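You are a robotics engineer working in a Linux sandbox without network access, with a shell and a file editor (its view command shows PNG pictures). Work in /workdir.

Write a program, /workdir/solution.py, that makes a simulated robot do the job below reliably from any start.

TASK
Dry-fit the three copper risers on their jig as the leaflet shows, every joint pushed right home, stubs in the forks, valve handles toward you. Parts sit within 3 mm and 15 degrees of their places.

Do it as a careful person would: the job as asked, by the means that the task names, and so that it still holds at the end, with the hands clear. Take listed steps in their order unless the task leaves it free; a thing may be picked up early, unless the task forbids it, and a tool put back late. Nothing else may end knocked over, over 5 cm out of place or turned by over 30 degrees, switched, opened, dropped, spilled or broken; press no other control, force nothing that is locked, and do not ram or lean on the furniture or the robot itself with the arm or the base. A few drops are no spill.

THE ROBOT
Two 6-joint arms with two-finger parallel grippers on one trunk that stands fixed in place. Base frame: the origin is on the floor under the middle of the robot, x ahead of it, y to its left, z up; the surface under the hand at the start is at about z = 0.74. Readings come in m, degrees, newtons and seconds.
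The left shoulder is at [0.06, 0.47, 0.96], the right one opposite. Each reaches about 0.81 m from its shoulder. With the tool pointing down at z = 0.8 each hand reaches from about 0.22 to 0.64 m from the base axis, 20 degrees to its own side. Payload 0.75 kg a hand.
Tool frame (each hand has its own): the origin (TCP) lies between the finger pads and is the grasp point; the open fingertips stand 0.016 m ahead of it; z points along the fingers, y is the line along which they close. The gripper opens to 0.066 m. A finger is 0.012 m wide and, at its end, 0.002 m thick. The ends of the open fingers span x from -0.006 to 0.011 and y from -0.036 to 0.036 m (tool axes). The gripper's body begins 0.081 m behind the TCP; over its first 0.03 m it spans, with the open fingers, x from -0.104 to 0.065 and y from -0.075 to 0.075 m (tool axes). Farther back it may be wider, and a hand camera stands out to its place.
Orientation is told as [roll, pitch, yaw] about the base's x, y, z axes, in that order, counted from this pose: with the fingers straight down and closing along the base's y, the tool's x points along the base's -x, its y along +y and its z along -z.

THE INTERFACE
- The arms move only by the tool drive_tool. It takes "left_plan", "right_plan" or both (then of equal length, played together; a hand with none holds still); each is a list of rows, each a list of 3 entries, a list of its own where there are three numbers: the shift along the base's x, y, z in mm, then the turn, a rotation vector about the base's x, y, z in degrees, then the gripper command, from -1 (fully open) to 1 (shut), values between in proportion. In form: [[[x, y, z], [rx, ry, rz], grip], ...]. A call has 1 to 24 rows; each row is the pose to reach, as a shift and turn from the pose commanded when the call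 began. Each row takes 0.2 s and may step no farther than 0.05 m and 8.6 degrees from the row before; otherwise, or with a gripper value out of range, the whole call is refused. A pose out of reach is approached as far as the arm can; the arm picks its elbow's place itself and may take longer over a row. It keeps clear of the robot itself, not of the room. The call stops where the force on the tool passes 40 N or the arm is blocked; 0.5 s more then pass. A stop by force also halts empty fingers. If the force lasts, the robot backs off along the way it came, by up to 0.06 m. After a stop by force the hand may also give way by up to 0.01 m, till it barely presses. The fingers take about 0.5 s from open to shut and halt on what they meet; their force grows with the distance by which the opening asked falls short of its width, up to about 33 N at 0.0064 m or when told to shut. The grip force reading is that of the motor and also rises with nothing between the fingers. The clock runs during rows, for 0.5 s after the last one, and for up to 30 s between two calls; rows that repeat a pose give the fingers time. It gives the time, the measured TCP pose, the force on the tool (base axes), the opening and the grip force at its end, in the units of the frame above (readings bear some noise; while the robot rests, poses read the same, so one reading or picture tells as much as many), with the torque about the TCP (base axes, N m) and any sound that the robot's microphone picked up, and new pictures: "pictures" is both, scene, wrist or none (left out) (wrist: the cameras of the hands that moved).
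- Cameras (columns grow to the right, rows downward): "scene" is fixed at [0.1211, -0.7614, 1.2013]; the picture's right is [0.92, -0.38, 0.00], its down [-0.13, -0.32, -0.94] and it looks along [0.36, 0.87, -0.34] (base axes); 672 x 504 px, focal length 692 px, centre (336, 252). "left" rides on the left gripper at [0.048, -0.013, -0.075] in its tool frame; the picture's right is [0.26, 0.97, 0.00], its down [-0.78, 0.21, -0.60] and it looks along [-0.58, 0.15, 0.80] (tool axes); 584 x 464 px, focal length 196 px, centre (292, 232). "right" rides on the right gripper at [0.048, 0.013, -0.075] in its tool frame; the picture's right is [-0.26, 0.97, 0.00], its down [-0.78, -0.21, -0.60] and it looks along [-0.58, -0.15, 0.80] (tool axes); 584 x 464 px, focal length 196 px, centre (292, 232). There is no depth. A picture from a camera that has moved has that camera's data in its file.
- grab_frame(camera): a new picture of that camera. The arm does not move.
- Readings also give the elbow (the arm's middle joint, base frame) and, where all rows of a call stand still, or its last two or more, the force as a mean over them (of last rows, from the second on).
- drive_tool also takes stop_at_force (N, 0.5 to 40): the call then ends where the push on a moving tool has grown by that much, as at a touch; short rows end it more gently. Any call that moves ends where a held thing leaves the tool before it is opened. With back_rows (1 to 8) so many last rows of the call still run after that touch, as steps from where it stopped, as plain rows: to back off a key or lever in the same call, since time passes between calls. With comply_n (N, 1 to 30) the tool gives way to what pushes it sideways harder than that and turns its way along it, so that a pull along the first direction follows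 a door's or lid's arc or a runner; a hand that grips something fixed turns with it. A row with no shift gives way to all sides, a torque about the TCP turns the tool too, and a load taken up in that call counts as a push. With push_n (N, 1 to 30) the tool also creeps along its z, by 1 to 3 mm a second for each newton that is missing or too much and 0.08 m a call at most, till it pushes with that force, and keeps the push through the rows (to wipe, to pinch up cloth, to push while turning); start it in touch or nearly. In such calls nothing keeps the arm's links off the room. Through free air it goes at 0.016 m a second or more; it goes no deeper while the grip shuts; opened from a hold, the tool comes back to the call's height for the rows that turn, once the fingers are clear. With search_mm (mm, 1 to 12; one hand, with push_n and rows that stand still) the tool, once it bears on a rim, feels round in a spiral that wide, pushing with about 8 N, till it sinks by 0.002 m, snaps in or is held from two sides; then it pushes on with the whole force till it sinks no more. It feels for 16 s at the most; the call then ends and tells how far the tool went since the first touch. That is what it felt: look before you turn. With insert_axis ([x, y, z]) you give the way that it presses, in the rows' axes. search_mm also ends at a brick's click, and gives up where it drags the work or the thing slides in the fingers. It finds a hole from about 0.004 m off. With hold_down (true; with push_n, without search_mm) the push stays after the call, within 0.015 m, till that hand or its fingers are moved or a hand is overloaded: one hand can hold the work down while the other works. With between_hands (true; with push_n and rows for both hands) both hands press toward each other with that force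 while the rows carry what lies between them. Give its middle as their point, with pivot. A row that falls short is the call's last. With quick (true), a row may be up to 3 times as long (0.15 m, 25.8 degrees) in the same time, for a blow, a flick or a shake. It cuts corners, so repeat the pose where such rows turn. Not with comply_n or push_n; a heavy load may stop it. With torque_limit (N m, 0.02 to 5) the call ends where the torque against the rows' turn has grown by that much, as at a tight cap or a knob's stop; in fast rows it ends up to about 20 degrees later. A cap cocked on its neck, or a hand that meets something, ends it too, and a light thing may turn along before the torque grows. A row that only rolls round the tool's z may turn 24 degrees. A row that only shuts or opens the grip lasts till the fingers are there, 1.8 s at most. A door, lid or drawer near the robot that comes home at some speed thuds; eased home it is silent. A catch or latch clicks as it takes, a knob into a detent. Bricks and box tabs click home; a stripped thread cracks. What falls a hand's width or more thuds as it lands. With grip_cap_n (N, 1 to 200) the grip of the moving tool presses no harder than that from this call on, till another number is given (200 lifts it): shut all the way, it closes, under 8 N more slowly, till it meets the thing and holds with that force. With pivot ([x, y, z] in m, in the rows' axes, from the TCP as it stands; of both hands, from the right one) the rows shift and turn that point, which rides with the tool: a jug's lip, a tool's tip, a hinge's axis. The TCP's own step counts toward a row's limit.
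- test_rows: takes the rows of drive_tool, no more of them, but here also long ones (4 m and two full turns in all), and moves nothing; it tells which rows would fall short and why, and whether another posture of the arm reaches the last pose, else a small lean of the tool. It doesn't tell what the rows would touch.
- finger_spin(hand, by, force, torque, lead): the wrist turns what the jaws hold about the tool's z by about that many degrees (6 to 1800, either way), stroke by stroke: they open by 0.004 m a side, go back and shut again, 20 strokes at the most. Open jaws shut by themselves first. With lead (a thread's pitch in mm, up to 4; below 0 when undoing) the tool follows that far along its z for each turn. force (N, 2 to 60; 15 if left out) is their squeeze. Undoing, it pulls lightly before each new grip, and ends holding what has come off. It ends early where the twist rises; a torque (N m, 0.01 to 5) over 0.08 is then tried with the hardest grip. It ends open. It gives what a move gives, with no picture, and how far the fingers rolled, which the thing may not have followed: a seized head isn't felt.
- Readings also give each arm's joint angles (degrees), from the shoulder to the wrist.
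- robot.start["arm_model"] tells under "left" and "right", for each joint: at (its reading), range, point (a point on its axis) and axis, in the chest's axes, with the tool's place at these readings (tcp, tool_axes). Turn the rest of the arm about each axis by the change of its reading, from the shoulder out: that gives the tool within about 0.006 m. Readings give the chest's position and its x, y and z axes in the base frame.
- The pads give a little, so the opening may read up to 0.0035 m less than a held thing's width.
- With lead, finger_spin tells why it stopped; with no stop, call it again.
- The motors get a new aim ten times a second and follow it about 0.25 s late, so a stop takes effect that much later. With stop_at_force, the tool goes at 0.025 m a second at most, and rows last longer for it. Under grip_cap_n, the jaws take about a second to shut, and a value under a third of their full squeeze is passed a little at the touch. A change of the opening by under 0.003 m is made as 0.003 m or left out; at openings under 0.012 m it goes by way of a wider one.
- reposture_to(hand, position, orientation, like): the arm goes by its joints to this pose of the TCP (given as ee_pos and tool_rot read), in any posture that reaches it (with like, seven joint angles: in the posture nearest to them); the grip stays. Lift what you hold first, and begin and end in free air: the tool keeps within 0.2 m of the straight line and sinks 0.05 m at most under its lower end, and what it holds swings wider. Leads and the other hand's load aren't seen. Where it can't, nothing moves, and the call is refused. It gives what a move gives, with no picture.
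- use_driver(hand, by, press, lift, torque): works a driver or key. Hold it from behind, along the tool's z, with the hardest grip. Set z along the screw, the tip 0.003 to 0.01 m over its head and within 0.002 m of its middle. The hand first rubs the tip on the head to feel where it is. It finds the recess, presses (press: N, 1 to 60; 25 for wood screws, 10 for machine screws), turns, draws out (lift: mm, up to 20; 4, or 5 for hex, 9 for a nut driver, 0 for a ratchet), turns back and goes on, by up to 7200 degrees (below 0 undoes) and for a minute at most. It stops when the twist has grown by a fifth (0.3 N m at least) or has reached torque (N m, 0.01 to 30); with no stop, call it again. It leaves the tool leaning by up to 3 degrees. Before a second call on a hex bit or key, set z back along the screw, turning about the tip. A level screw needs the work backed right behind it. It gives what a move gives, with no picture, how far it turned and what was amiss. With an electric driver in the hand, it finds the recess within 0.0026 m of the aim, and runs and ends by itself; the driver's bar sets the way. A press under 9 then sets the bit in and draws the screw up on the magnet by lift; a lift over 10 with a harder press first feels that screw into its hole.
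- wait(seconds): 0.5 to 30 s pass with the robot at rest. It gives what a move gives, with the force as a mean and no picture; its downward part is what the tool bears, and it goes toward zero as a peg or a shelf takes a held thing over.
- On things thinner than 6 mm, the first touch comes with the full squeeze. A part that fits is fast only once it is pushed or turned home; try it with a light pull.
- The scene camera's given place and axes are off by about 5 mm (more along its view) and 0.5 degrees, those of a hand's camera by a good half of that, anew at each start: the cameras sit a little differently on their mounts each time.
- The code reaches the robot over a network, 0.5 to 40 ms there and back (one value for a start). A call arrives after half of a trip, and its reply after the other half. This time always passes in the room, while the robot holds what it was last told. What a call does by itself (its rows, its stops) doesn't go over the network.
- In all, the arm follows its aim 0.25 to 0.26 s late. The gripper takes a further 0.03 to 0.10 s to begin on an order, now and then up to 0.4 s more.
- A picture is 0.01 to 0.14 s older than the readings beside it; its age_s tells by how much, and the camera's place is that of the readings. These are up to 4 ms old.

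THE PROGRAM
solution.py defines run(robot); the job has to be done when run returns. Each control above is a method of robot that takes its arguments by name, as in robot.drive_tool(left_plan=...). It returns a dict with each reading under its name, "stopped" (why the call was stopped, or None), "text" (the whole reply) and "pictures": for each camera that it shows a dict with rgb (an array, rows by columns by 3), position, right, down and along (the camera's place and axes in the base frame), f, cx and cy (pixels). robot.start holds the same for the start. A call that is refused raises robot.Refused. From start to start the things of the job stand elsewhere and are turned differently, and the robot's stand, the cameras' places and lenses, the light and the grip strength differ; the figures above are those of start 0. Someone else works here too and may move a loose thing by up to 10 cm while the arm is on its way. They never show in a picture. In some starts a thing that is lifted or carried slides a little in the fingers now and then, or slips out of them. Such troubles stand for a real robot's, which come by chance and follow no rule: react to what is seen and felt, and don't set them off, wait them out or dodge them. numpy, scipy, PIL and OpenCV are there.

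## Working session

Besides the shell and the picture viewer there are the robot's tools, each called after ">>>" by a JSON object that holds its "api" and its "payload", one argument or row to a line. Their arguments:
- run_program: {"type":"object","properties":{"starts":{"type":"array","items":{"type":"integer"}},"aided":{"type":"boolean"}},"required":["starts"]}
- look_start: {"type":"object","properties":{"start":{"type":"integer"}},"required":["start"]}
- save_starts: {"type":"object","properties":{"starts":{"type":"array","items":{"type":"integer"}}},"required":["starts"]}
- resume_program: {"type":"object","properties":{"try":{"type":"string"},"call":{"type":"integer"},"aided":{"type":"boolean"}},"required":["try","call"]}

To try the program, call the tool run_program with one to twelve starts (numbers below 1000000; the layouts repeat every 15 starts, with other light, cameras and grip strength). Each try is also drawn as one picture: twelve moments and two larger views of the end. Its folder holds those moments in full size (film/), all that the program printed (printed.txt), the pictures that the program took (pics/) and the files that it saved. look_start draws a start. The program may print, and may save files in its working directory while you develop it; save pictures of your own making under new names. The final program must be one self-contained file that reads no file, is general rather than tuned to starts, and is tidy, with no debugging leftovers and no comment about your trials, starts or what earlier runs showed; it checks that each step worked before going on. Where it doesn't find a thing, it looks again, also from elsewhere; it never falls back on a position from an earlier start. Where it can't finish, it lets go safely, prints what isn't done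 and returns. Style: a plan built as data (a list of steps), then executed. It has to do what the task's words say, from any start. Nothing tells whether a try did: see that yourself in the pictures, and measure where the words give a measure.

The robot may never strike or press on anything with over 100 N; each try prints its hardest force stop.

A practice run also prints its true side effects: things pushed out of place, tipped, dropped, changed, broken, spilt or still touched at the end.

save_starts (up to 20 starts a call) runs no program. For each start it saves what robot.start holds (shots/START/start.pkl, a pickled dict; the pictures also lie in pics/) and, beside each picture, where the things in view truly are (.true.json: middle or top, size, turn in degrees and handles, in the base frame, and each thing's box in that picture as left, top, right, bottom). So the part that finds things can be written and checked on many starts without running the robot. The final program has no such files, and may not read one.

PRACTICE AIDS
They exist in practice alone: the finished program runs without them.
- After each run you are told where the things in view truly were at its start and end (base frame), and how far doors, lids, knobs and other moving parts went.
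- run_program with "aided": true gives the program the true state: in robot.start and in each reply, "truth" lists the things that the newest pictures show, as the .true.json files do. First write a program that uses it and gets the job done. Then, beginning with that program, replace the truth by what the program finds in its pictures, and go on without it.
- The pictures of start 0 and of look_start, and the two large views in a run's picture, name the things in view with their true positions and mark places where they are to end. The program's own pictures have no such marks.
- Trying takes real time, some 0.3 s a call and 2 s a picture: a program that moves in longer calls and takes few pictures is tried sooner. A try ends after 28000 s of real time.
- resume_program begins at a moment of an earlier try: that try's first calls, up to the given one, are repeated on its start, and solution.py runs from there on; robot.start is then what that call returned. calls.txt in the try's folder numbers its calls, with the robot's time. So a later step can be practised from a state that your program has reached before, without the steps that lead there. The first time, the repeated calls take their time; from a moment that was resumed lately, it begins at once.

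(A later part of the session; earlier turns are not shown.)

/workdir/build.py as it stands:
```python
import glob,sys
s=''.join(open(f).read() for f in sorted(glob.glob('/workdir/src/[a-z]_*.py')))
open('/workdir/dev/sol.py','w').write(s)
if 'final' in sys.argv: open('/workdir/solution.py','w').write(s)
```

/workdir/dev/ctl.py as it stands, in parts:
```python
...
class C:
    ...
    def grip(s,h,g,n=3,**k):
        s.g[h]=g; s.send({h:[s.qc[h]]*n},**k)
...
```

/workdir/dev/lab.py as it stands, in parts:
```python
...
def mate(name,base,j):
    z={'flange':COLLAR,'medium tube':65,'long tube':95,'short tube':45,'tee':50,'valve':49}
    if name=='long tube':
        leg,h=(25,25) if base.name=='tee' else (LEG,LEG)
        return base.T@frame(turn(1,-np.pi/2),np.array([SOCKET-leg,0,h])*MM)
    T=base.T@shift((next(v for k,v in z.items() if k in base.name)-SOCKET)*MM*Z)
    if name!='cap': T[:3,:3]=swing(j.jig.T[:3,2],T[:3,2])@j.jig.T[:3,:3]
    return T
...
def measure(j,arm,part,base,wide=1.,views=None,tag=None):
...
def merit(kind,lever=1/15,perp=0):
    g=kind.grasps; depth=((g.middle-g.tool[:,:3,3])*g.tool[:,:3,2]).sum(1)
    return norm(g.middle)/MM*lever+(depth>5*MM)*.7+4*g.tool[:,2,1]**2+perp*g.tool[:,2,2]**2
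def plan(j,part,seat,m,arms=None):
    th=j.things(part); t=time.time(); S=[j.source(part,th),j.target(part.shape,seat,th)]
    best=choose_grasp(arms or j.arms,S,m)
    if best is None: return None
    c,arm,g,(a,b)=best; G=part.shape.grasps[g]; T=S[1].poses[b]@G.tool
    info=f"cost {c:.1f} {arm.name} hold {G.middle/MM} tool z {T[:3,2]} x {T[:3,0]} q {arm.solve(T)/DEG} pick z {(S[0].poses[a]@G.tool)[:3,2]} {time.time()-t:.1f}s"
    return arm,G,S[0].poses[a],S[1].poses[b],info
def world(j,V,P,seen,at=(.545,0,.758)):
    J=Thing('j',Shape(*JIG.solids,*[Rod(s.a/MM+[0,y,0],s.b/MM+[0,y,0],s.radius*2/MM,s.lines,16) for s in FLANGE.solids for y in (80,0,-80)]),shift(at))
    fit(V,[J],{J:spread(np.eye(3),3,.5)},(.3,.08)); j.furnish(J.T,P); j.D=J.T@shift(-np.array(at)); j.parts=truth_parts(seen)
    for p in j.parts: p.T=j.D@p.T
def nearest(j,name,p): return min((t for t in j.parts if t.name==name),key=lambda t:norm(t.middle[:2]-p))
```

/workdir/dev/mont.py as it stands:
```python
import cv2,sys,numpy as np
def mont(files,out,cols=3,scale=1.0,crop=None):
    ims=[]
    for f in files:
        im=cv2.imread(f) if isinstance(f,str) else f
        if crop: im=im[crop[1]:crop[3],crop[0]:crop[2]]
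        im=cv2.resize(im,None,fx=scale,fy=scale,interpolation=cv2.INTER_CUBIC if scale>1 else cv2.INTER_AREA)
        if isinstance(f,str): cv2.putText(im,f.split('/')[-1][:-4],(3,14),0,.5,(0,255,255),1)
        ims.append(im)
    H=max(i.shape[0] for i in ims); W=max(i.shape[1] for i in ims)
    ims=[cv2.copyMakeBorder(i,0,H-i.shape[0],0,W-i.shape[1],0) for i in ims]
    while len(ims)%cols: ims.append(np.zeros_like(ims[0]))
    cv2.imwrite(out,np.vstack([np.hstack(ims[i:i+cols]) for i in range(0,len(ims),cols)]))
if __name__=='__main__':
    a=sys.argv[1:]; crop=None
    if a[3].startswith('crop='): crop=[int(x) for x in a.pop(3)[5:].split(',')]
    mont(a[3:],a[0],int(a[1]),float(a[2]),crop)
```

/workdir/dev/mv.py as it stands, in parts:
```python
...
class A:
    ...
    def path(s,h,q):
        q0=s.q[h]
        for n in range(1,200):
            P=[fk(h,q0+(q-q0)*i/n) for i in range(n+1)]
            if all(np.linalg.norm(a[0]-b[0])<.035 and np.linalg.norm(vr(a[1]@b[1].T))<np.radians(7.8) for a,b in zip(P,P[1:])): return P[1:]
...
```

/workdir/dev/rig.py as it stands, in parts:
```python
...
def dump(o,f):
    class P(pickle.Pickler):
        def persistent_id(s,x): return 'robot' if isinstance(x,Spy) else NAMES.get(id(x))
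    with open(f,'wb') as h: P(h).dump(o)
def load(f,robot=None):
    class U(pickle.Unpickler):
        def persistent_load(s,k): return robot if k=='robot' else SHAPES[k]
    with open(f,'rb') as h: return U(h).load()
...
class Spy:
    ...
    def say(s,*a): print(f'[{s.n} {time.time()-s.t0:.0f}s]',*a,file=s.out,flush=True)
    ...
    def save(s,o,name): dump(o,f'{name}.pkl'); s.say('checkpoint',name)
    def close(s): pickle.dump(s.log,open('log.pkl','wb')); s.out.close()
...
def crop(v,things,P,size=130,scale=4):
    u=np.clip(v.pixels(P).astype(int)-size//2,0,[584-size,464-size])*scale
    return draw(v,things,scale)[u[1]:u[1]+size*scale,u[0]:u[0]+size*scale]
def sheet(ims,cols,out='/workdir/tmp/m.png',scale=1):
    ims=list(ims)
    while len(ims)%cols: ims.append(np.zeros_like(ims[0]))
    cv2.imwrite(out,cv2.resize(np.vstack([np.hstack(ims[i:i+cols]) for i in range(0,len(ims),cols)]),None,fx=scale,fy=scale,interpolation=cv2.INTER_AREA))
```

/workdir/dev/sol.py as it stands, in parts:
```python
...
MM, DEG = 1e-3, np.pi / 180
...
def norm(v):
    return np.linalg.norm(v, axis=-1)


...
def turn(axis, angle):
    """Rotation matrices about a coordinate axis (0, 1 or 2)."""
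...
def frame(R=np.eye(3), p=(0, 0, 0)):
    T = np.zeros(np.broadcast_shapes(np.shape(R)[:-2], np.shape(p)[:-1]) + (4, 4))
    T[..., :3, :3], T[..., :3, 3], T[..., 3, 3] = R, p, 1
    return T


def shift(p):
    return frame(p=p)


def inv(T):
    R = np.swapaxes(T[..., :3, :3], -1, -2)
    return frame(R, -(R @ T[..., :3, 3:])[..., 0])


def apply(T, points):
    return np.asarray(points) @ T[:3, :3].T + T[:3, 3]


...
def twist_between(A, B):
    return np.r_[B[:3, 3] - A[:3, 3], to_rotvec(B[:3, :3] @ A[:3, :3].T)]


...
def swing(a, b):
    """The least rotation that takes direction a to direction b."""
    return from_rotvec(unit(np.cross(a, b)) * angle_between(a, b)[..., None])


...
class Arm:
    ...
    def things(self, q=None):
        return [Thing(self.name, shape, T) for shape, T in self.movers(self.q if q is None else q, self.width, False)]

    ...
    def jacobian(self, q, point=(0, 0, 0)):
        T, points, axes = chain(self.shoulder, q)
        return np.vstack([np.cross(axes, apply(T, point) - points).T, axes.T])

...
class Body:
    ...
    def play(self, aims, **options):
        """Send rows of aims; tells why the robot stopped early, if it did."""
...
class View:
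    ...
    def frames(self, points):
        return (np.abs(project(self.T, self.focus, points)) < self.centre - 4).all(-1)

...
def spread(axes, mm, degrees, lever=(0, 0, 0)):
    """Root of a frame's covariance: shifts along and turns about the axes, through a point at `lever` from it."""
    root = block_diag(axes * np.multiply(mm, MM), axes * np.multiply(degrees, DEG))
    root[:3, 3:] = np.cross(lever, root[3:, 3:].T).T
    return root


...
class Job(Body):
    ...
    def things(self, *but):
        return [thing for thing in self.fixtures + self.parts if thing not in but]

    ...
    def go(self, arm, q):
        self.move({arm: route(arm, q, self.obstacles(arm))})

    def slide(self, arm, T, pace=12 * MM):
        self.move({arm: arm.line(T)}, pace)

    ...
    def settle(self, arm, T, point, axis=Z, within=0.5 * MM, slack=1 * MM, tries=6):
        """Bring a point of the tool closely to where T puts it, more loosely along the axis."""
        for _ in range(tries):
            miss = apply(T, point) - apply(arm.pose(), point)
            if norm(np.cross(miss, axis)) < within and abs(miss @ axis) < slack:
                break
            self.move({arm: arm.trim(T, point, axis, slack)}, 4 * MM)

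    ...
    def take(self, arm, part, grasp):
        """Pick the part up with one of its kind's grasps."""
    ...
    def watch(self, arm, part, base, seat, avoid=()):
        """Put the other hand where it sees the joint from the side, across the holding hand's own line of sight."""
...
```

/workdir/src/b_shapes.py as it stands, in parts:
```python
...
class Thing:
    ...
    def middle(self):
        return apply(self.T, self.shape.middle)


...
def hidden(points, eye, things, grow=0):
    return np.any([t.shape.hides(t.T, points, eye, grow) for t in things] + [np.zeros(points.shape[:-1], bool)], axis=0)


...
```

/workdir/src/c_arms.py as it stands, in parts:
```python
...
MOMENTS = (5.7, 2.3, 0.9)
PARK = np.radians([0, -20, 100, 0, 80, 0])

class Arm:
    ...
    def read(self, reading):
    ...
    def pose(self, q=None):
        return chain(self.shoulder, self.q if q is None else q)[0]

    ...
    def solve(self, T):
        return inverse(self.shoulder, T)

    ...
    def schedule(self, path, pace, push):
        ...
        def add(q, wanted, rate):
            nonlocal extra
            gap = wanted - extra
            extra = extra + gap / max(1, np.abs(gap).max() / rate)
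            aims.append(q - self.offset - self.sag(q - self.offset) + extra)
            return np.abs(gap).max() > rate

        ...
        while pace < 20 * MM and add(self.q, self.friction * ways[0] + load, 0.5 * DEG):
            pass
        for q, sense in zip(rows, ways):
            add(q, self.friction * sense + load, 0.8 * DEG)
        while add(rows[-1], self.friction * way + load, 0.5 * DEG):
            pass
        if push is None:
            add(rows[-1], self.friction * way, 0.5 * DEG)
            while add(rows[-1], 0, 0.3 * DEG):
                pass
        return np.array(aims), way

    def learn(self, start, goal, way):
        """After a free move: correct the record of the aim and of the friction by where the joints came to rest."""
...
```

```bash
cd /workdir; cat dev/rig.py dev/lab.py dev/plot.py; cat solution.py; cat tmp/w2.py; cat tmp/lst.py
```

```text
import pickle,sys,time,traceback,os
import numpy as np, cv2
import sol
from sol import *
np.set_printoptions(suppress=True,linewidth=220,precision=2)
SHAPES={**KINDS,**{k:v for k,v in vars(sol).items() if isinstance(v,Shape)},'f0':FINGERS[0],'f1':FINGERS[1]}
NAMES={id(v):k for k,v in SHAPES.items()}
def dump(o,f):
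    class P(pickle.Pickler):
        def persistent_id(s,x): return 'robot' if isinstance(x,Spy) else NAMES.get(id(x))
    with open(f,'wb') as h: P(h).dump(o)
def load(f,robot=None):
    class U(pickle.Unpickler):
        def persistent_load(s,k): return robot if k=='robot' else SHAPES[k]
    with open(f,'rb') as h: return U(h).load()
def _state(v): return {k:x for k,x in v.__dict__.items() if k!='tones'}
View.__getstate__=_state
class Spy:
    "logs every call"
    def __init__(s,robot):
        s.robot=robot; s.Refused=robot.Refused; s.start=robot.start; s.t0=time.time()
        s.n=0; s.last=s.start; s.seen=s.start.get('truth',[]); s.out=open('exp.txt','w'); s.log=[]
    def __getattr__(s,name):
        def call(**k):
            r=getattr(s.robot,name)(**k); s.n+=1; s.seen=r.get('truth') or s.seen
            s.log.append((name,k,{a:b for a,b in r.items() if a!='pictures'}))
            if 'left_ee_pos' in r: s.last=r
            snd=[l for l in r['text'].split('\n') if any(w in l for w in ('sound','click','thud','heard','stopped','reach','left the'))]
            if snd: s.say('   !!',snd)
            return r
        return call
    def say(s,*a): print(f'[{s.n} {time.time()-s.t0:.0f}s]',*a,file=s.out,flush=True)
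    def truth(s,name,p):
        T=[t for t in s.seen if name in t['name']]
        if not T: return None
        t=min(T,key=lambda t:np.linalg.norm(np.array(t['centre'])-p)); return t['centre'],t['tilt'],t['yaw']
    def save(s,o,name): dump(o,f'{name}.pkl'); s.say('checkpoint',name)
    def close(s): pickle.dump(s.log,open('log.pkl','wb')); s.out.close()
def draw(v,things,scale=2,col=(0,255,255)):
    im=cv2.resize(v.rgb[...,::-1],None,fx=scale,fy=scale,interpolation=cv2.INTER_CUBIC)
    for t in things:
        e=t.shape.shows and v.edges(t,things,1,1.5*MM)
        if e:
            for u in ((v.pixels(e[0])+.5)*scale).astype(int): im[u[1],u[0]]=col
    return im
def crop(v,things,P,size=130,scale=4):
    u=np.clip(v.pixels(P).astype(int)-size//2,0,[584-size,464-size])*scale
    return draw(v,things,scale)[u[1]:u[1]+size*scale,u[0]:u[0]+size*scale]
def sheet(ims,cols,out='/workdir/tmp/m.png',scale=1):
    ims=list(ims)
    while len(ims)%cols: ims.append(np.zeros_like(ims[0]))
    cv2.imwrite(out,cv2.resize(np.vstack([np.hstack(ims[i:i+cols]) for i in range(0,len(ims),cols)]),None,fx=scale,fy=scale,interpolation=cv2.INTER_AREA))
from rig import *
TN={'medium cut':'medium tube','long cut':'long tube','short cut':'short tube','tee':'tee','elbow':'elbow','end cap':'cap','red-':'red valve','blue-':'blue valve','arrester':'arrester'}
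def kind_of(t): return next(v for k,v in TN.items() if k in t['name'])
def truth_parts(T):
    out=[]
    for t in T:
        n=kind_of(t); k=KINDS[n]; c=np.array(t['centre']); yaw=t['yaw']*DEG
        R=turn(2,yaw+{'long tube':90,'tee':180,'elbow':90,'red valve':90,'blue valve':90}.get(n,0)*DEG)@k.rests[0][:3,:3]
        out.append(Thing(n,k,frame(R,c-R@(k.middle*([0,0,1] if 'valve' in n else 1)))))
    return out
def mate(name,base,j):
    z={'flange':COLLAR,'medium tube':65,'long tube':95,'short tube':45,'tee':50,'valve':49}
    if name=='long tube':
        leg,h=(25,25) if base.name=='tee' else (LEG,LEG)
        return base.T@frame(turn(1,-np.pi/2),np.array([SOCKET-leg,0,h])*MM)
    T=base.T@shift((next(v for k,v in z.items() if k in base.name)-SOCKET)*MM*Z)
    if name!='cap': T[:3,:3]=swing(j.jig.T[:3,2],T[:3,2])@j.jig.T[:3,:3]
    return T
def rel(part,seat):
    T=inv(seat)@part.T; return T[:3,3]/MM-[0,0,SOCKET],(to_rotvec(T[:3,:3]) if not part.shape.round else np.r_[np.cross(Z,T[:3,2])[:2],0])/DEG
def measure(j,arm,part,base,wide=1.,views=None,tag=None):
    "fits part and base; returns seat in the arm's own terms"
    V=views or [j.look(arm),j.look(j.other(arm))]; T0=V[0].T; tool=arm.pose(); b0=base.T
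    lever=apply(tool,9*MM*Z)-part.T[:3,3]
    loose={part:spread(tool[:3,:3],np.array([2,1,2])*wide,np.array([2,3,2])*wide,lever),base:spread(np.eye(3),.5,.3)}
    r=fit(V,[t for t in j.things() if t.name not in('furniture',)],loose)
    back=T0@inv(V[0].T); out=rel(part,mate(part.name,base,j))
    j.robot.say('  measure',tag,*out,'share',np.array([r[part][0],r[base][0]]),'sd',norm(r[part][1])[:3]/MM,'base moved',twist_between(b0,base.T)[:3]/MM,'cam',twist_between(T0,V[0].T)[:3]/MM)
    if tag: sheet([crop(v,j.things(),part.T[:3,3]) for v in V],len(V),f'{tag}.png'); dump((V,j.things()),f'{tag}.pkl')
    if arm.held: arm.grip=inv(tool)@back@part.T
    return back@mate(part.name,base,j),V
def merit(kind,lever=1/15,perp=0):
    g=kind.grasps; depth=((g.middle-g.tool[:,:3,3])*g.tool[:,:3,2]).sum(1)
    return norm(g.middle)/MM*lever+(depth>5*MM)*.7+4*g.tool[:,2,1]**2+perp*g.tool[:,2,2]**2
def plan(j,part,seat,m,arms=None):
    th=j.things(part); t=time.time(); S=[j.source(part,th),j.target(part.shape,seat,th)]
    best=choose_grasp(arms or j.arms,S,m)
    if best is None: return None
    c,arm,g,(a,b)=best; G=part.shape.grasps[g]; T=S[1].poses[b]@G.tool
    info=f"cost {c:.1f} {arm.name} hold {G.middle/MM} tool z {T[:3,2]} x {T[:3,0]} q {arm.solve(T)/DEG} pick z {(S[0].poses[a]@G.tool)[:3,2]} {time.time()-t:.1f}s"
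    return arm,G,S[0].poses[a],S[1].poses[b],info
def world(j,V,P,seen,at=(.545,0,.758)):
    J=Thing('j',Shape(*JIG.solids,*[Rod(s.a/MM+[0,y,0],s.b/MM+[0,y,0],s.radius*2/MM,s.lines,16) for s in FLANGE.solids for y in (80,0,-80)]),shift(at))
    fit(V,[J],{J:spread(np.eye(3),3,.5)},(.3,.08)); j.furnish(J.T,P); j.D=J.T@shift(-np.array(at)); j.parts=truth_parts(seen)
    for p in j.parts: p.T=j.D@p.T
def nearest(j,name,p): return min((t for t in j.parts if t.name==name),key=lambda t:norm(t.middle[:2]-p))
import numpy as np,cv2
COL=[(200,60,0),(0,0,220),(0,150,0),(160,0,160),(0,140,200),(90,90,90)]
def panel(series,title='',w=480,h=340,dots=True,line=True):
    im=np.full((h,w,3),255,np.uint8); A=np.vstack([np.c_[x,y] for x,y in series]); lo,hi=A.min(0),A.max(0); hi=np.maximum(hi,lo+1e-9)
    f=lambda x,y:(np.c_[50+(np.asarray(x)-lo[0])/(hi[0]-lo[0])*(w-65),h-25-(np.asarray(y)-lo[1])/(hi[1]-lo[1])*(h-50)]).round().astype(np.int32)
    for k in range(5):
        x,y=lo+(hi-lo)*k/4; u,v=f([x],[y])[0]
        cv2.line(im,(50,int(v)),(w-15,int(v)),(225,)*3); cv2.line(im,(int(u),25),(int(u),h-25),(225,)*3)
        cv2.putText(im,f'{y:.3g}',(2,int(v)+4),0,.38,(0,0,0)); cv2.putText(im,f'{x:.3g}',(int(u)-14,h-8),0,.38,(0,0,0))
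    for k,(x,y) in enumerate(series):
        P=f(x,y)
        if line: cv2.polylines(im,[P],False,COL[k%6],1,16)
        if dots:
            for p in P: cv2.circle(im,tuple(map(int,p)),2,COL[k%6],-1)
    cv2.putText(im,title,(55,16),0,.5,(0,0,0)); return im
def sheet(ims,cols,out='/workdir/tmp/m.png'):
    ims=list(ims)
    while len(ims)%cols: ims.append(np.full_like(ims[0],255))
    cv2.imwrite(out,np.vstack([np.hstack(ims[i:i+cols]) for i in range(0,len(ims),cols)]))
import sys; sys.path.insert(0,'/workdir/dev')
from rig import *
def run(robot):
    s=Spy(robot); j=Job(s)
    try:
        V=j.photograph(); s.say('photos')
        P=calibrate(j.arms,V); s.say(len(P))
        for a in j.arms: s.say(a.offset/DEG,a.mount[:3]/MM,a.mount[3:]/DEG,a.friction/DEG)
        s.wait(seconds=.5)
        s.save((j,V,P,s.seen),'survey')
    finally: s.close()
import sys; sys.path.insert(0,'/workdir/dev')
from lab import *
j,V,P,seen=load('runs/015_start6/survey.pkl')
seen+=[dict(name='end cap',centre=[.425,.062,.747],yaw=0),dict(name='arrester',centre=[.409,.118,.78],yaw=0)]
world(j,V,P,seen); dump(j,'tmp/j6.pkl')
sheet([draw(V[i],j.things(),1) for i in (0,3,7,10,13,17)],3,scale=.9)
for p in j.parts:
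  if p.name=='medium tube':
    for f in j.flanges.values():
        r=plan(j,p,mate(p.name,f,j),merit(p.shape)); print(p.middle,f.name,r and r[-1])
import json,pickle,glob,sys
def truth(i):
    T={}
    for c in ['scene','left','right']:
        for t in json.load(open(f'shots/{i}/pics/000_{c}.true.json'))['things']:
            T[(t['name'],tuple(t['centre']))]=t
    return list(T.values())
if __name__=='__main__':
  for i in range(15):
    d=pickle.load(open(f'shots/{i}/start.pkl','rb'))
    T=truth(i)
    print(i,len(T),'scene',d['pictures']['scene']['position'],round(d['pictures']['scene']['f']),d['pictures']['left']['f'],d['pictures']['right']['f'],'L',d['left_ee_pos'],'R',d['right_ee_pos'],d['arm_model']['left']['point'][1],d['chest position'])
    if i<5:
      for t in sorted(T,key=lambda t:t['name']): print('   ',t['name'],t['centre'],t['yaw'],t['tilt'], t.get('handles',''))
```

View /workdir/start0/pics/000_scene.png

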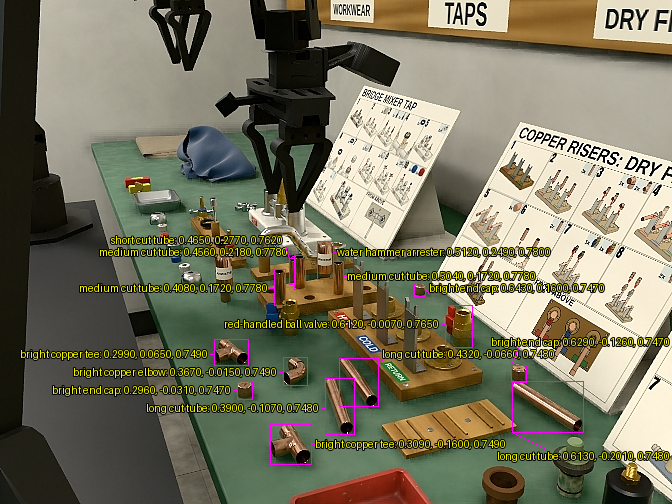

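```bash
cd /workdir; python3 build.py; cat > tmp/w3.py <<'E'
import sys; sys.path.insert(0,'/workdir/dev')
from lab import *
j=load('tmp/j6.pkl'); _,V,P,seen=load('runs/015_start6/survey.pkl')
for t in seen: print(t['name'],t['centre'],t['yaw'],t['tilt'])
e=nearest(j,'elbow',[0,0]); ims=[]
T0=e.T.copy()
vs=sorted([v for v in V if v.frames(e.middle)],key=lambda v:norm(v.eye-e.middle))[:2]
for v in vs:
  for y in (0,90,180,270):
    c=e.middle; e.T=shift(c)@frame(turn(2,y*DEG))@shift(-c)@T0
    ims.append(crop(v,[e],c,80,4))
sheet(ims,4)
E
python3 tmp/w3.py
```

```text
medium cut tube [0.408, 0.172, 0.778] 90.0 0
medium cut tube [0.456, 0.218, 0.778] 90.0 0
medium cut tube [0.504, 0.172, 0.778] 90.0 0
bright copper tee [0.29, 0.131, 0.749] -154.0 90
bright copper tee [0.291, -0.084, 0.749] 169.0 90
bright copper elbow [0.38, -0.019, 0.749] 176.0 90
long cut tube [0.538, -0.19, 0.754] 0.0 90
bright end cap [0.546, 0.14, 0.747] 58.0 0
long cut tube [0.49, -0.19, 0.754] 0.0 90
bright end cap [0.433, -0.026, 0.747] 80.0 0
long cut tube [0.442, -0.19, 0.754] 0.0 90
short cut tube [0.306, 0.251, 0.762] 70.0 0
short cut tube [0.437, 0.276, 0.762] -10.0 0
red-handled ball valve [0.385, -0.103, 0.765] -90.0 0
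water hammer arrester [0.363, 0.21, 0.78] 49.0 0
blue-handled ball valve [0.283, 0.051, 0.765] -115.0 0
```

View /workdir/tmp/m.png

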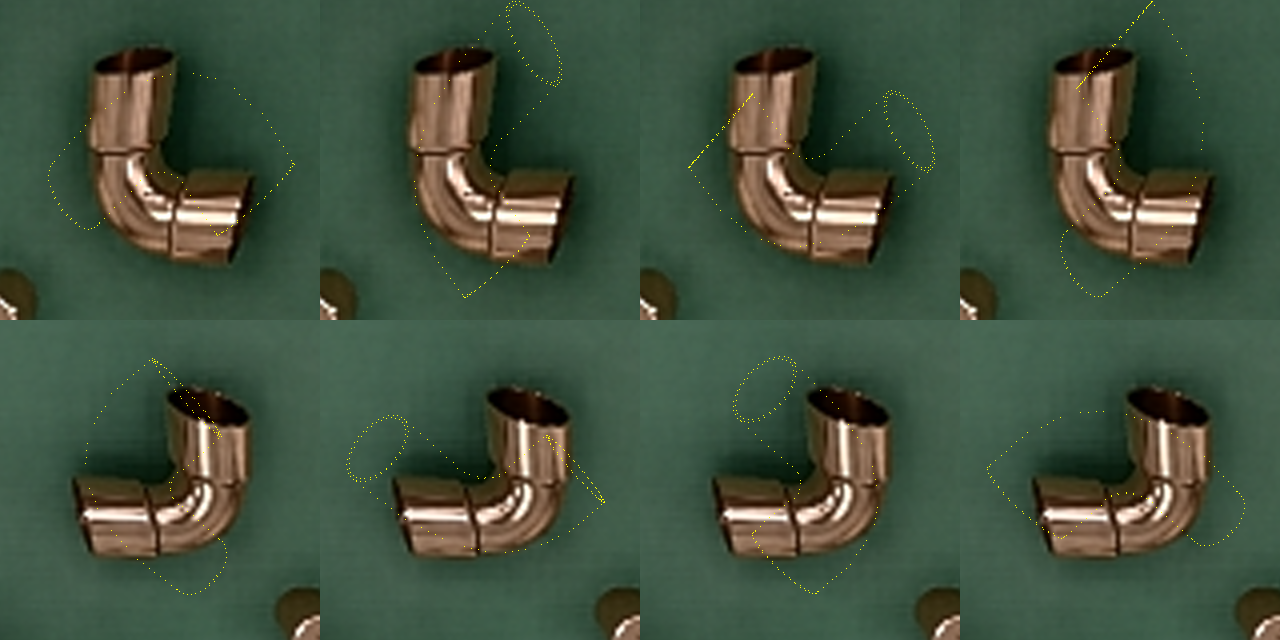

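```bash
cd /workdir; sed -i "s/'elbow':90,/'elbow':225,/" dev/lab.py; cat > tmp/w3.py <<'E'
import sys; sys.path.insert(0,'/workdir/dev')
from lab import *
j,V,P,seen=load('runs/015_start6/survey.pkl')
seen+=[dict(name='end cap',centre=[.425,.062,.747],yaw=0),dict(name='arrester',centre=[.409,.118,.78],yaw=0)]
world(j,V,P,seen)
ims=[]
for p in j.parts:
    vs=sorted([v for v in V if v.frames(p.middle) and not hidden(p.middle[None],v.eye,v.screens+j.things(p))[0]],key=lambda v:norm(v.eye-p.middle))[:6]
    T0=p.T; t=time.time()
    r=fit(vs,[q for q in j.things() if q.name!='furniture' and norm(q.middle-p.middle)<.15],{p:spread(np.eye(3),(4,4,.5),(.3,.3,.1 if p.shape.round else 10),p.middle-p.T[:3,3])},(.3,.08))
    print(p.name,twist_between(T0,p.T)/[MM,MM,MM,DEG,DEG,DEG],r[p][0],time.time()-t)
    if p.name in('elbow','tee','red valve','blue valve','arrester'): ims+=[crop(v,[p],p.middle,80,4) for v in vs[:3]]
dump(j,'tmp/j6.pkl')
sheet(ims,6,scale=.8)
E
python3 tmp/w3.py
```

```text
medium tube [-0.26 -0.1   0.02  0.07  0.14  0.  ] 0.5819520640697905 0.20147252082824707
medium tube [ 0.34 -0.1  -0.42 -0.05  0.   -0.  ] 0.6473255662672497 0.25083088874816895
medium tube [ 0.08 -0.17 -0.35  0.    0.01  0.  ] 0.6178396114794272 0.22005486488342285
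tee [-0.06  0.04  0.29  0.14 -0.08  0.39] 0.7413193172163082 0.21129631996154785
tee [-0.88 -0.15 -0.25 -0.06  0.01  0.83] 0.7324417068912352 0.14208340644836426
elbow [-0.1   0.16 -0.19 -0.04 -0.36  0.35] 0.7114119892125799 0.16549229621887207
long tube [-0.55  0.33  1.01 -0.22 -0.    0.  ] 0.7667405952712658 0.1690382957458496
cap [-0.11 -0.63  0.11  0.07  0.    0.  ] 0.6618237568937577 0.17031240463256836
long tube [-0.01  0.04  0.22 -0.28 -0.   -0.  ] 0.7386865885999258 0.1523427963256836
cap [0.18 0.04 0.08 0.02 0.02 0.  ] 0.8230228955815079 0.28697800636291504
long tube [ 0.17 -0.02  0.02 -0.35 -0.01 -0.1 ] 0.7132935472186722 0.16261506080627441
short tube [ 0.52  0.36  0.25  0.05 -0.02  0.  ] 0.690670441270871 0.10306096076965332
short tube [-0.03  0.61  0.03  0.1   0.3   0.  ] 0.6212697618140149 0.16236090660095215
red valve [ 7.36 -1.91 -0.41 -0.04 -0.02 -5.51] 0.3152625643091813 0.21544957160949707
arrester [-0.14  0.17 -0.44  0.    0.26  0.  ] 0.5997975964838614 0.12822818756103516
blue valve [ 5.47 -2.29 -0.31  0.12  0.18  0.68] 0.3775064407871754 0.19747138023376465
cap [-0.09  0.69  0.15 -0.02  0.06  0.  ] 0.7338694817423627 0.32178544998168945
arrester [-1.77 -0.26  0.44  0.18  0.15 -0.  ] 0.18599340748472437 0.25020742416381836
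```

View /workdir/tmp/m.png

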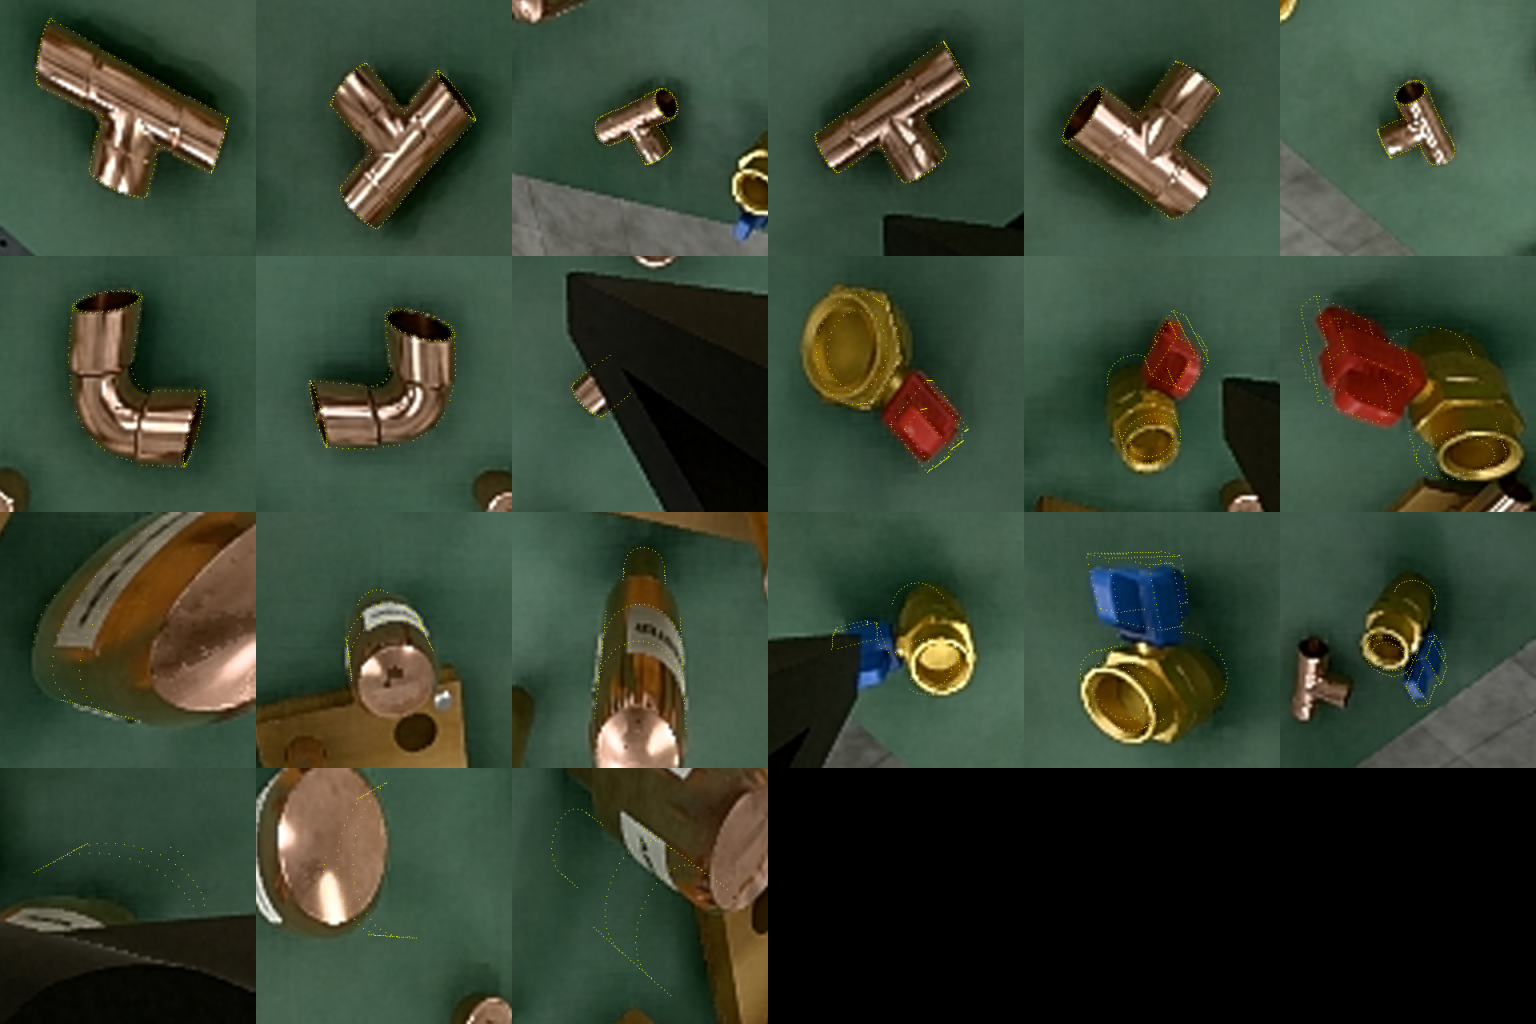

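```bash
cd /workdir; python3 - <<'E'
s=open('src/c_arms.py').read()
s=s.replace("""            while add(rows[-1], 0, 0.3 * DEG):
                pass
""","""            while add(rows[-1], 0, 0.3 * DEG):
                pass
            if pace < 20 * MM:
                aims += [aims[-1] + NUDGE, aims[-1] - NUDGE, aims[-1]]
""")
s=s.replace("PARK = np","NUDGE = np.radians([0, 0.35, 0, 0, 0, 0])\nPARK = np")
open('src/c_arms.py','w').write(s)
E
python3 build.py; cat > solution.py <<'E'
import sys; sys.path.insert(0,'/workdir/dev')
from lab import *
def run(robot):
    s=Spy(robot); j=load('/workdir/tmp/j6.pkl',s)
    try:
        part=nearest(j,'medium tube',[.504,.172]); base=j.flanges['hot']; seat=mate(part.name,base,j)
        arm,G,src,seat,info=plan(j,part,seat,merit(part.shape),[j.left]); s.say(info)
        part.T=src; v,share=j.take(arm,part,G); s.say('taken',share,arm.width)
        j.watch(arm,part,base,seat); s.say('watch')
        ax=seat[:3,2]; tool=seat@inv(arm.grip)
        j.go(arm,arm.solve(shift(27*MM*ax)@tool)); 
        j.slide(arm,shift(18*MM*ax)@tool,6*MM)
        for k in range(3):
            S,V=measure(j,arm,part,base,1 if k==0 else .3,tag=f'm{k}')
            seat=frame(swing(seat[:3,2],S[:3,2])@seat[:3,:3],S[:3,3]); ax=seat[:3,2]
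            goal=shift(15.5*MM*ax)@seat@inv(arm.grip)
            j.settle(arm,goal,arm.grip[:3,3],ax,.2*MM,1*MM,3)
            s.say('rest',(apply(arm.pose(),arm.grip[:3,3])-apply(goal,arm.grip[:3,3]))/MM)
        s.save((j,arm,part,base,seat),'hover')
    finally: s.close()
E
```

```text
(no output)
```

>>> {"api": "resume_program", "payload": {
  "try": "015_start6",
  "call": 47,
  "aided": true
}}

```text
start 6: the program crashed; ended at 102 s after 0 calls; force stops 0; side effects: none; picture: runs/016_start6/film.png
truly, at the start (base frame, m): medium cut tube middle [0.408, 0.172, 0.778], turned 90.0 degrees; medium cut tube middle [0.456, 0.218, 0.778], turned 90.0 degrees; medium cut tube middle [0.504, 0.172, 0.778], turned 90.0 degrees; bright copper tee middle [0.29, 0.131, 0.749], turned -154.0 degrees; bright copper tee middle [0.291, -0.084, 0.749], turned 169.0 degrees; bright copper elbow middle [0.38, -0.019, 0.749], turned 176.0 degrees; long cut tube middle [0.538, -0.19, 0.754], turned 0.0 degrees; bright end cap middle [0.546, 0.14, 0.747], turned 58.0 degrees; long cut tube middle [0.49, -0.19, 0.754], turned 0.0 degrees; bright end cap middle [0.433, -0.026, 0.747], turned 80.0 degrees; long cut tube middle [0.442, -0.19, 0.754], turned 0.0 degrees; bright end cap middle [0.425, 0.062, 0.747], turned 7.0 degrees; short cut tube middle [0.306, 0.251, 0.762], turned 70.0 degrees; short cut tube middle [0.437, 0.276, 0.762], turned -10.0 degrees; red-handled ball valve middle [0.385, -0.103, 0.765], turned -90.0 degrees; water hammer arrester middle [0.363, 0.21, 0.78], turned 49.0 degrees
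truly, at the end (base frame, m): medium cut tube middle [0.408, 0.172, 0.778], turned 90.0 degrees; medium cut tube middle [0.456, 0.218, 0.778], turned 90.0 degrees; medium cut tube middle [0.504, 0.172, 0.778], turned 90.0 degrees; bright copper tee middle [0.29, 0.131, 0.749], turned -154.0 degrees; bright copper tee middle [0.291, -0.084, 0.749], turned 169.0 degrees; bright copper elbow middle [0.38, -0.019, 0.749], turned 176.0 degrees; long cut tube middle [0.538, -0.19, 0.754], turned 0.0 degrees; bright end cap middle [0.546, 0.14, 0.747], turned 58.0 degrees; long cut tube middle [0.49, -0.19, 0.754], turned 0.0 degrees; bright end cap middle [0.433, -0.026, 0.747], turned 80.0 degrees; long cut tube middle [0.442, -0.19, 0.754], turned 0.0 degrees; bright end cap middle [0.425, 0.062, 0.747], turned 7.0 degrees; short cut tube middle [0.306, 0.251, 0.762], turned 70.0 degrees; short cut tube middle [0.437, 0.276, 0.762], turned -10.0 degrees; red-handled ball valve middle [0.385, -0.103, 0.765], turned -90.0 degrees; water hammer arrester middle [0.363, 0.21, 0.78], turned 49.0 degrees
Traceback (most recent call last):
  File "solution.py", line 8, in run
    part.T=src; v,share=j.take(arm,part,G); s.say('taken',share,arm.width)
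                        ~~~~~~^^^^^^^^^^^^
  File "/workdir/dev/sol.py", line 1054, in take
    self.set_jaws(arm, arm.opening)
    ~~~~~~~~~~~~~^^^^^^^^^^^^^^^^^^
  File "/workdir/dev/sol.py", line 646, in set_jaws
    self.play({arm: np.tile(arm.aim, (2, 1))})
    ~~~~~~~~~^^^^^^^^^^^^^^^^^^^^^^^^^^^^^^^^^
  File "/workdir/dev/sol.py", line 622, in play
    reply = self.robot.drive_tool(**plans, **options)
            ^^^^^^^^^^^^^^^^^^^^^
AttributeError: 'NoneType' object has no attribute 'drive_tool'
```

```bash
cd /workdir; python3 - <<'E'
s=open('dev/rig.py').read()
s=s.replace("    with open(f,'rb') as h: return U(h).load()","""    with open(f,'rb') as h: o=U(h).load()
    for x in (o if isinstance(o,tuple) else [o]):
        if isinstance(x,Body): x.robot=robot
    return o""")
open('dev/rig.py','w').write(s)
E
```

```text
(no output)
```

>>> {"api": "resume_program", "payload": {
  "try": "015_start6",
  "call": 47,
  "aided": true
}}

```text
start 6: the program ran to its end; ended at 163 s after 26 calls; force stops 0; side effects: rs medium3 is still touched; picture: runs/017_start6/film.png
truly, at the start (base frame, m): medium cut tube middle [0.408, 0.172, 0.778], turned 90.0 degrees; medium cut tube middle [0.456, 0.218, 0.778], turned 90.0 degrees; medium cut tube middle [0.504, 0.172, 0.778], turned 90.0 degrees; bright copper tee middle [0.29, 0.131, 0.749], turned -154.0 degrees; bright copper tee middle [0.291, -0.084, 0.749], turned 169.0 degrees; bright copper elbow middle [0.38, -0.019, 0.749], turned 176.0 degrees; long cut tube middle [0.538, -0.19, 0.754], turned 0.0 degrees; bright end cap middle [0.546, 0.14, 0.747], turned 58.0 degrees; long cut tube middle [0.49, -0.19, 0.754], turned 0.0 degrees; bright end cap middle [0.433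, -0.026, 0.747], turned 80.0 degrees; long cut tube middle [0.442, -0.19, 0.754], turned 0.0 degrees; bright end cap middle [0.425, 0.062, 0.747], turned 7.0 degrees; short cut tube middle [0.306, 0.251, 0.762], turned 70.0 degrees; short cut tube middle [0.437, 0.276, 0.762], turned -10.0 degrees; red-handled ball valve middle [0.385, -0.103, 0.765], turned -90.0 degrees; water hammer arrester middle [0.363, 0.21, 0.78], turned 49.0 degrees
truly, at the end (base frame, m): medium cut tube middle [0.408, 0.172, 0.778], turned 90.0 degrees; medium cut tube middle [0.456, 0.218, 0.778], turned 90.0 degrees; medium cut tube middle [0.546, 0.081, 0.815], turned 120.0 degrees; bright copper tee middle [0.29, 0.131, 0.749], turned -154.0 degrees; bright copper tee middle [0.291, -0.084, 0.749], turned 169.0 degrees; bright copper elbow middle [0.38, -0.019, 0.749], turned 176.0 degrees; long cut tube middle [0.538, -0.19, 0.754], turned 0.0 degrees; bright end cap middle [0.546, 0.14, 0.747], turned 58.0 degrees; long cut tube middle [0.49, -0.19, 0.754], turned 0.0 degrees; bright end cap middle [0.433, -0.026, 0.747], turned 80.0 degrees; long cut tube middle [0.442, -0.19, 0.754], turned 0.0 degrees; bright end cap middle [0.425, 0.062, 0.747], turned 7.0 degrees; short cut tube middle [0.306, 0.251, 0.762], turned 70.0 degrees; short cut tube middle [0.437, 0.276, 0.762], turned -10.0 degrees; red-handled ball valve middle [0.385, -0.103, 0.765], turned -90.0 degrees; water hammer arrester middle [0.363, 0.21, 0.78], turned 49.0 degrees
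```

```bash
cd /workdir; cat runs/017_start6/exp.txt; python3 dev/mont.py tmp/m.png 1 0.9 runs/017_start6/m0.png runs/017_start6/m2.png; tail -3 runs/017_start6/calls.txt | cut -c1-200
```

```text
[0 5s] cost 3.0 left hold [ 0.  0. 45.] tool z [ 0.01 -0.64 -0.77] x [-0.01  0.77 -0.64] q [-28.22  52.43  62.43 -44.74  52.84  85.39] pick z [-0.31 -0.56 -0.77] 5.3s
[7 21s] taken 0.6612987521844456 0.0146
[9 27s] watch
[13 34s]   measure m0 [-3.23  2.59  3.87] [1.27 0.42 0.  ] share [0.59 0.74] sd [0.15 0.23 0.14] base moved [ 0.21  0.16 -0.29] cam [0.17 0.27 0.46]
[16 41s] rest [-1.27  0.33  0.5 ]
[18 43s]   measure m1 [-1.18  1.19  3.03] [ 0.33 -0.21  0.  ] share [0.69 0.76] sd [0.14 0.19 0.14] base moved [-0.23 -0.33  0.26] cam [ 0.15 -0.25  0.38]
[21 49s] rest [-0.32 -0.37 -0.05]
[23 50s]   measure m2 [-0.44 -0.07  2.7 ] [-0.9 -0.4  0. ] share [0.75 0.75] sd [0.14 0.18 0.14] base moved [-0.04 -0.06 -0.03] cam [ 0.03 -0.3   0.33]
[26 57s] rest [1.56 0.32 0.26]
[26 57s] checkpoint hover
71 158.2 s drive_tool
72 160.5 s drive_tool
73 162.8 s drive_tool
```

View /workdir/tmp/m.png

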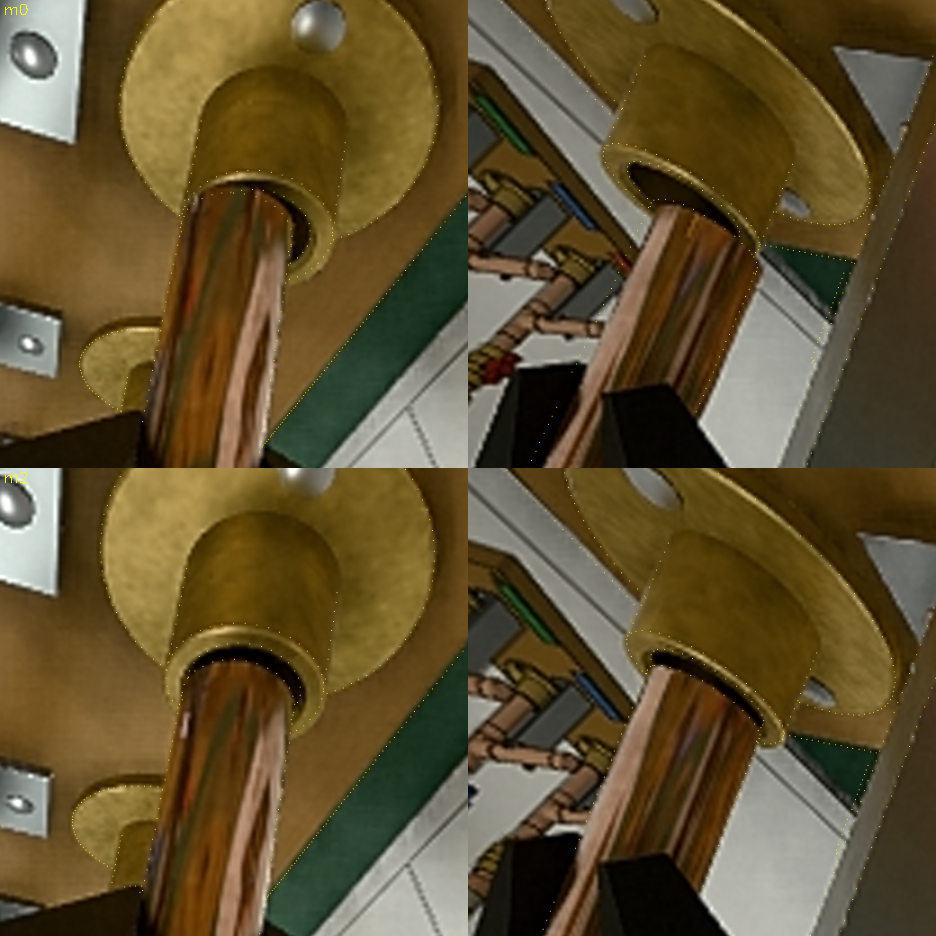

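```bash
cd /workdir; cat > tmp/a1.py <<'E'
import sys; sys.path.insert(0,'/workdir/dev')
from lab import *
j,arm,part,base,seat=load('runs/017_start6/hover.pkl')
L=pickle.load(open('runs/017_start6/log.pkl','rb'))
prev=None
print('friction',arm.friction/DEG)
print(arm.jacobian(arm.q,arm.grip[:3,3])[:3]*DEG/MM)
for n,k,r in L[9:]:
    if n!='drive_tool' or 'left_plan' not in k: continue
    arm.read(r); q=arm.counted.copy()
    if prev is not None:
        rows=np.array([np.r_[a,b] for a,b,c in k['left_plan']])*[MM,MM,MM,DEG,DEG,DEG]
        dq=np.linalg.solve(arm.jacobian(prev),rows.T).T/DEG
        print('moved',(q-prev)/DEG,'rows',len(rows))
        print('   cmd max',dq.max(0),'min',dq.min(0),'end',dq[-1])
    prev=q
E
python3 tmp/a1.py
```

```text
friction [0.3  0.82 0.35 0.11 0.03 0.21]
[[  6.76  -2.7   -4.88   0.54  -4.07   0.53]
 [  8.46   1.43   2.59   2.74   0.21   0.01]
 [ -0.   -10.64  -5.91  -1.83  -0.2    0.  ]]
moved [ 0.    0.83  1.13 -0.71 -0.93  0.99] rows 14
   cmd max [ 0.01  1.85  0.79 -0.02 -0.01  1.11] min [-0.    0.55  0.15 -0.62 -0.92  0.1 ] end [ 0.01  1.01  0.4  -0.56 -0.86  0.91]
moved [-0.02  0.29  0.12 -0.87 -1.29  1.32] rows 12
   cmd max [-0.01  1.1   0.3  -0.05 -0.02  1.36] min [-0.01 -0.16  0.09 -1.01 -1.02  0.11] end [-0.01  0.22  0.25 -0.97 -0.97  1.19]
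moved [ 0.03  0.01  0.03 -0.62  0.42  0.46] rows 9
   cmd max [ 0.44  0.39  0.17 -0.01  0.29  0.69] min [ 0.15 -0.38  0.06 -0.67 -0.1   0.26] end [ 0.15  0.01  0.11 -0.61  0.23  0.48]
moved [ 0.19 -0.04  0.   -0.16  0.35  0.03] rows 10
   cmd max [ 0.42  0.39  0.09 -0.04  0.01  0.31] min [ 0.11 -0.37 -0.03 -0.21 -0.07  0.08] end [ 0.11  0.01  0.03 -0.14 -0.    0.1 ]
moved [ 0.01  0.19 -0.02 -0.53 -0.29  0.4 ] rows 12
   cmd max [ 0.02  0.94  0.06 -0.02  0.18  0.56] min [ 0.01 -0.32 -0.09 -0.48 -0.18  0.09] end [ 0.02  0.06  0.   -0.44 -0.12  0.39]
moved [ 0.02 -0.02 -0.01 -0.39  0.02  0.52] rows 9
   cmd max [ 0.01  0.42  0.04  0.06 -0.03  0.28] min [ 0.   -0.35 -0.08 -0.03 -0.14  0.06] end [ 0.01  0.04 -0.02 -0.01 -0.04  0.08]
moved [-0.   -0.01 -0.    0.26  0.01 -0.35] rows 9
   cmd max [0.02 0.36 0.05 0.27 0.02 0.04] min [ 0.02 -0.4  -0.06 -0.12 -0.08 -0.37] end [ 0.02 -0.02 -0.01  0.14  0.   -0.16]
moved [-0.01 -0.01  0.1   0.18 -0.53  0.  ] rows 9
   cmd max [-0.    0.37  0.06  0.12  0.01  0.38] min [-0.01 -0.4  -0.05 -0.05 -0.1   0.16] end [-0.   -0.01  0.   -0.03 -0.01  0.18]
moved [ 0.    0.02 -0.05 -0.37  0.85  0.42] rows 9
   cmd max [-0.01  0.37  0.15 -0.04  0.17  0.36] min [-0.01 -0.39  0.04 -0.23 -0.16  0.12] end [-0.01 -0.01  0.09 -0.1   0.1   0.13]
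moved [ 0.03  0.03 -0.23  0.43 -0.53 -0.37] rows 9
   cmd max [ 0.    0.39  0.01  0.21  0.26 -0.09] min [ 0.   -0.37 -0.1   0.01 -0.21 -0.33] end [ 0.    0.01 -0.05  0.1  -0.17 -0.11]
```

```bash
cd /workdir; cat > solution.py <<'E'
import sys; sys.path.insert(0,'/workdir/dev')
from lab import *
def run(robot):
    s=Spy(robot); j,arm,part,base,seat=load('/workdir/runs/017_start6/hover.pkl',s)
    try:
        j.slide(arm,shift(20*MM*Z)@arm.pose())
        E=np.eye(6)*DEG
        def test(name,rows,n=8):
            out=[]; a0=arm.aim.copy(); q0=arm.q
            for k in range(n):
                j.play({arm:arm.aim+np.array(rows)}); out.append((arm.q-q0)/DEG)
            s.say(name,'\n',np.array(out).T[[0,2,3,4,5]])
        test('zero',[0*E[0]])
        test('zero5',[0*E[0]]*5)
        test('nudge',[.35*E[1],-.35*E[1],0*E[1]])
        test('zero',[0*E[0]],4)
        test('roll',[2*E[5],-2*E[5],0*E[1]])
        test('zero',[0*E[0]],4)
        test('tiny',[.02*E[5],0*E[1]])
        test('q4 stair',[.1*E[4]],14)
        test('q5 stair',[.1*E[5]],14)
        test('q3 stair',[.1*E[3]],14)
        test('q1 stair',[.03*E[1]],14)
    finally: s.close()
E
```

```text
(no output)
```

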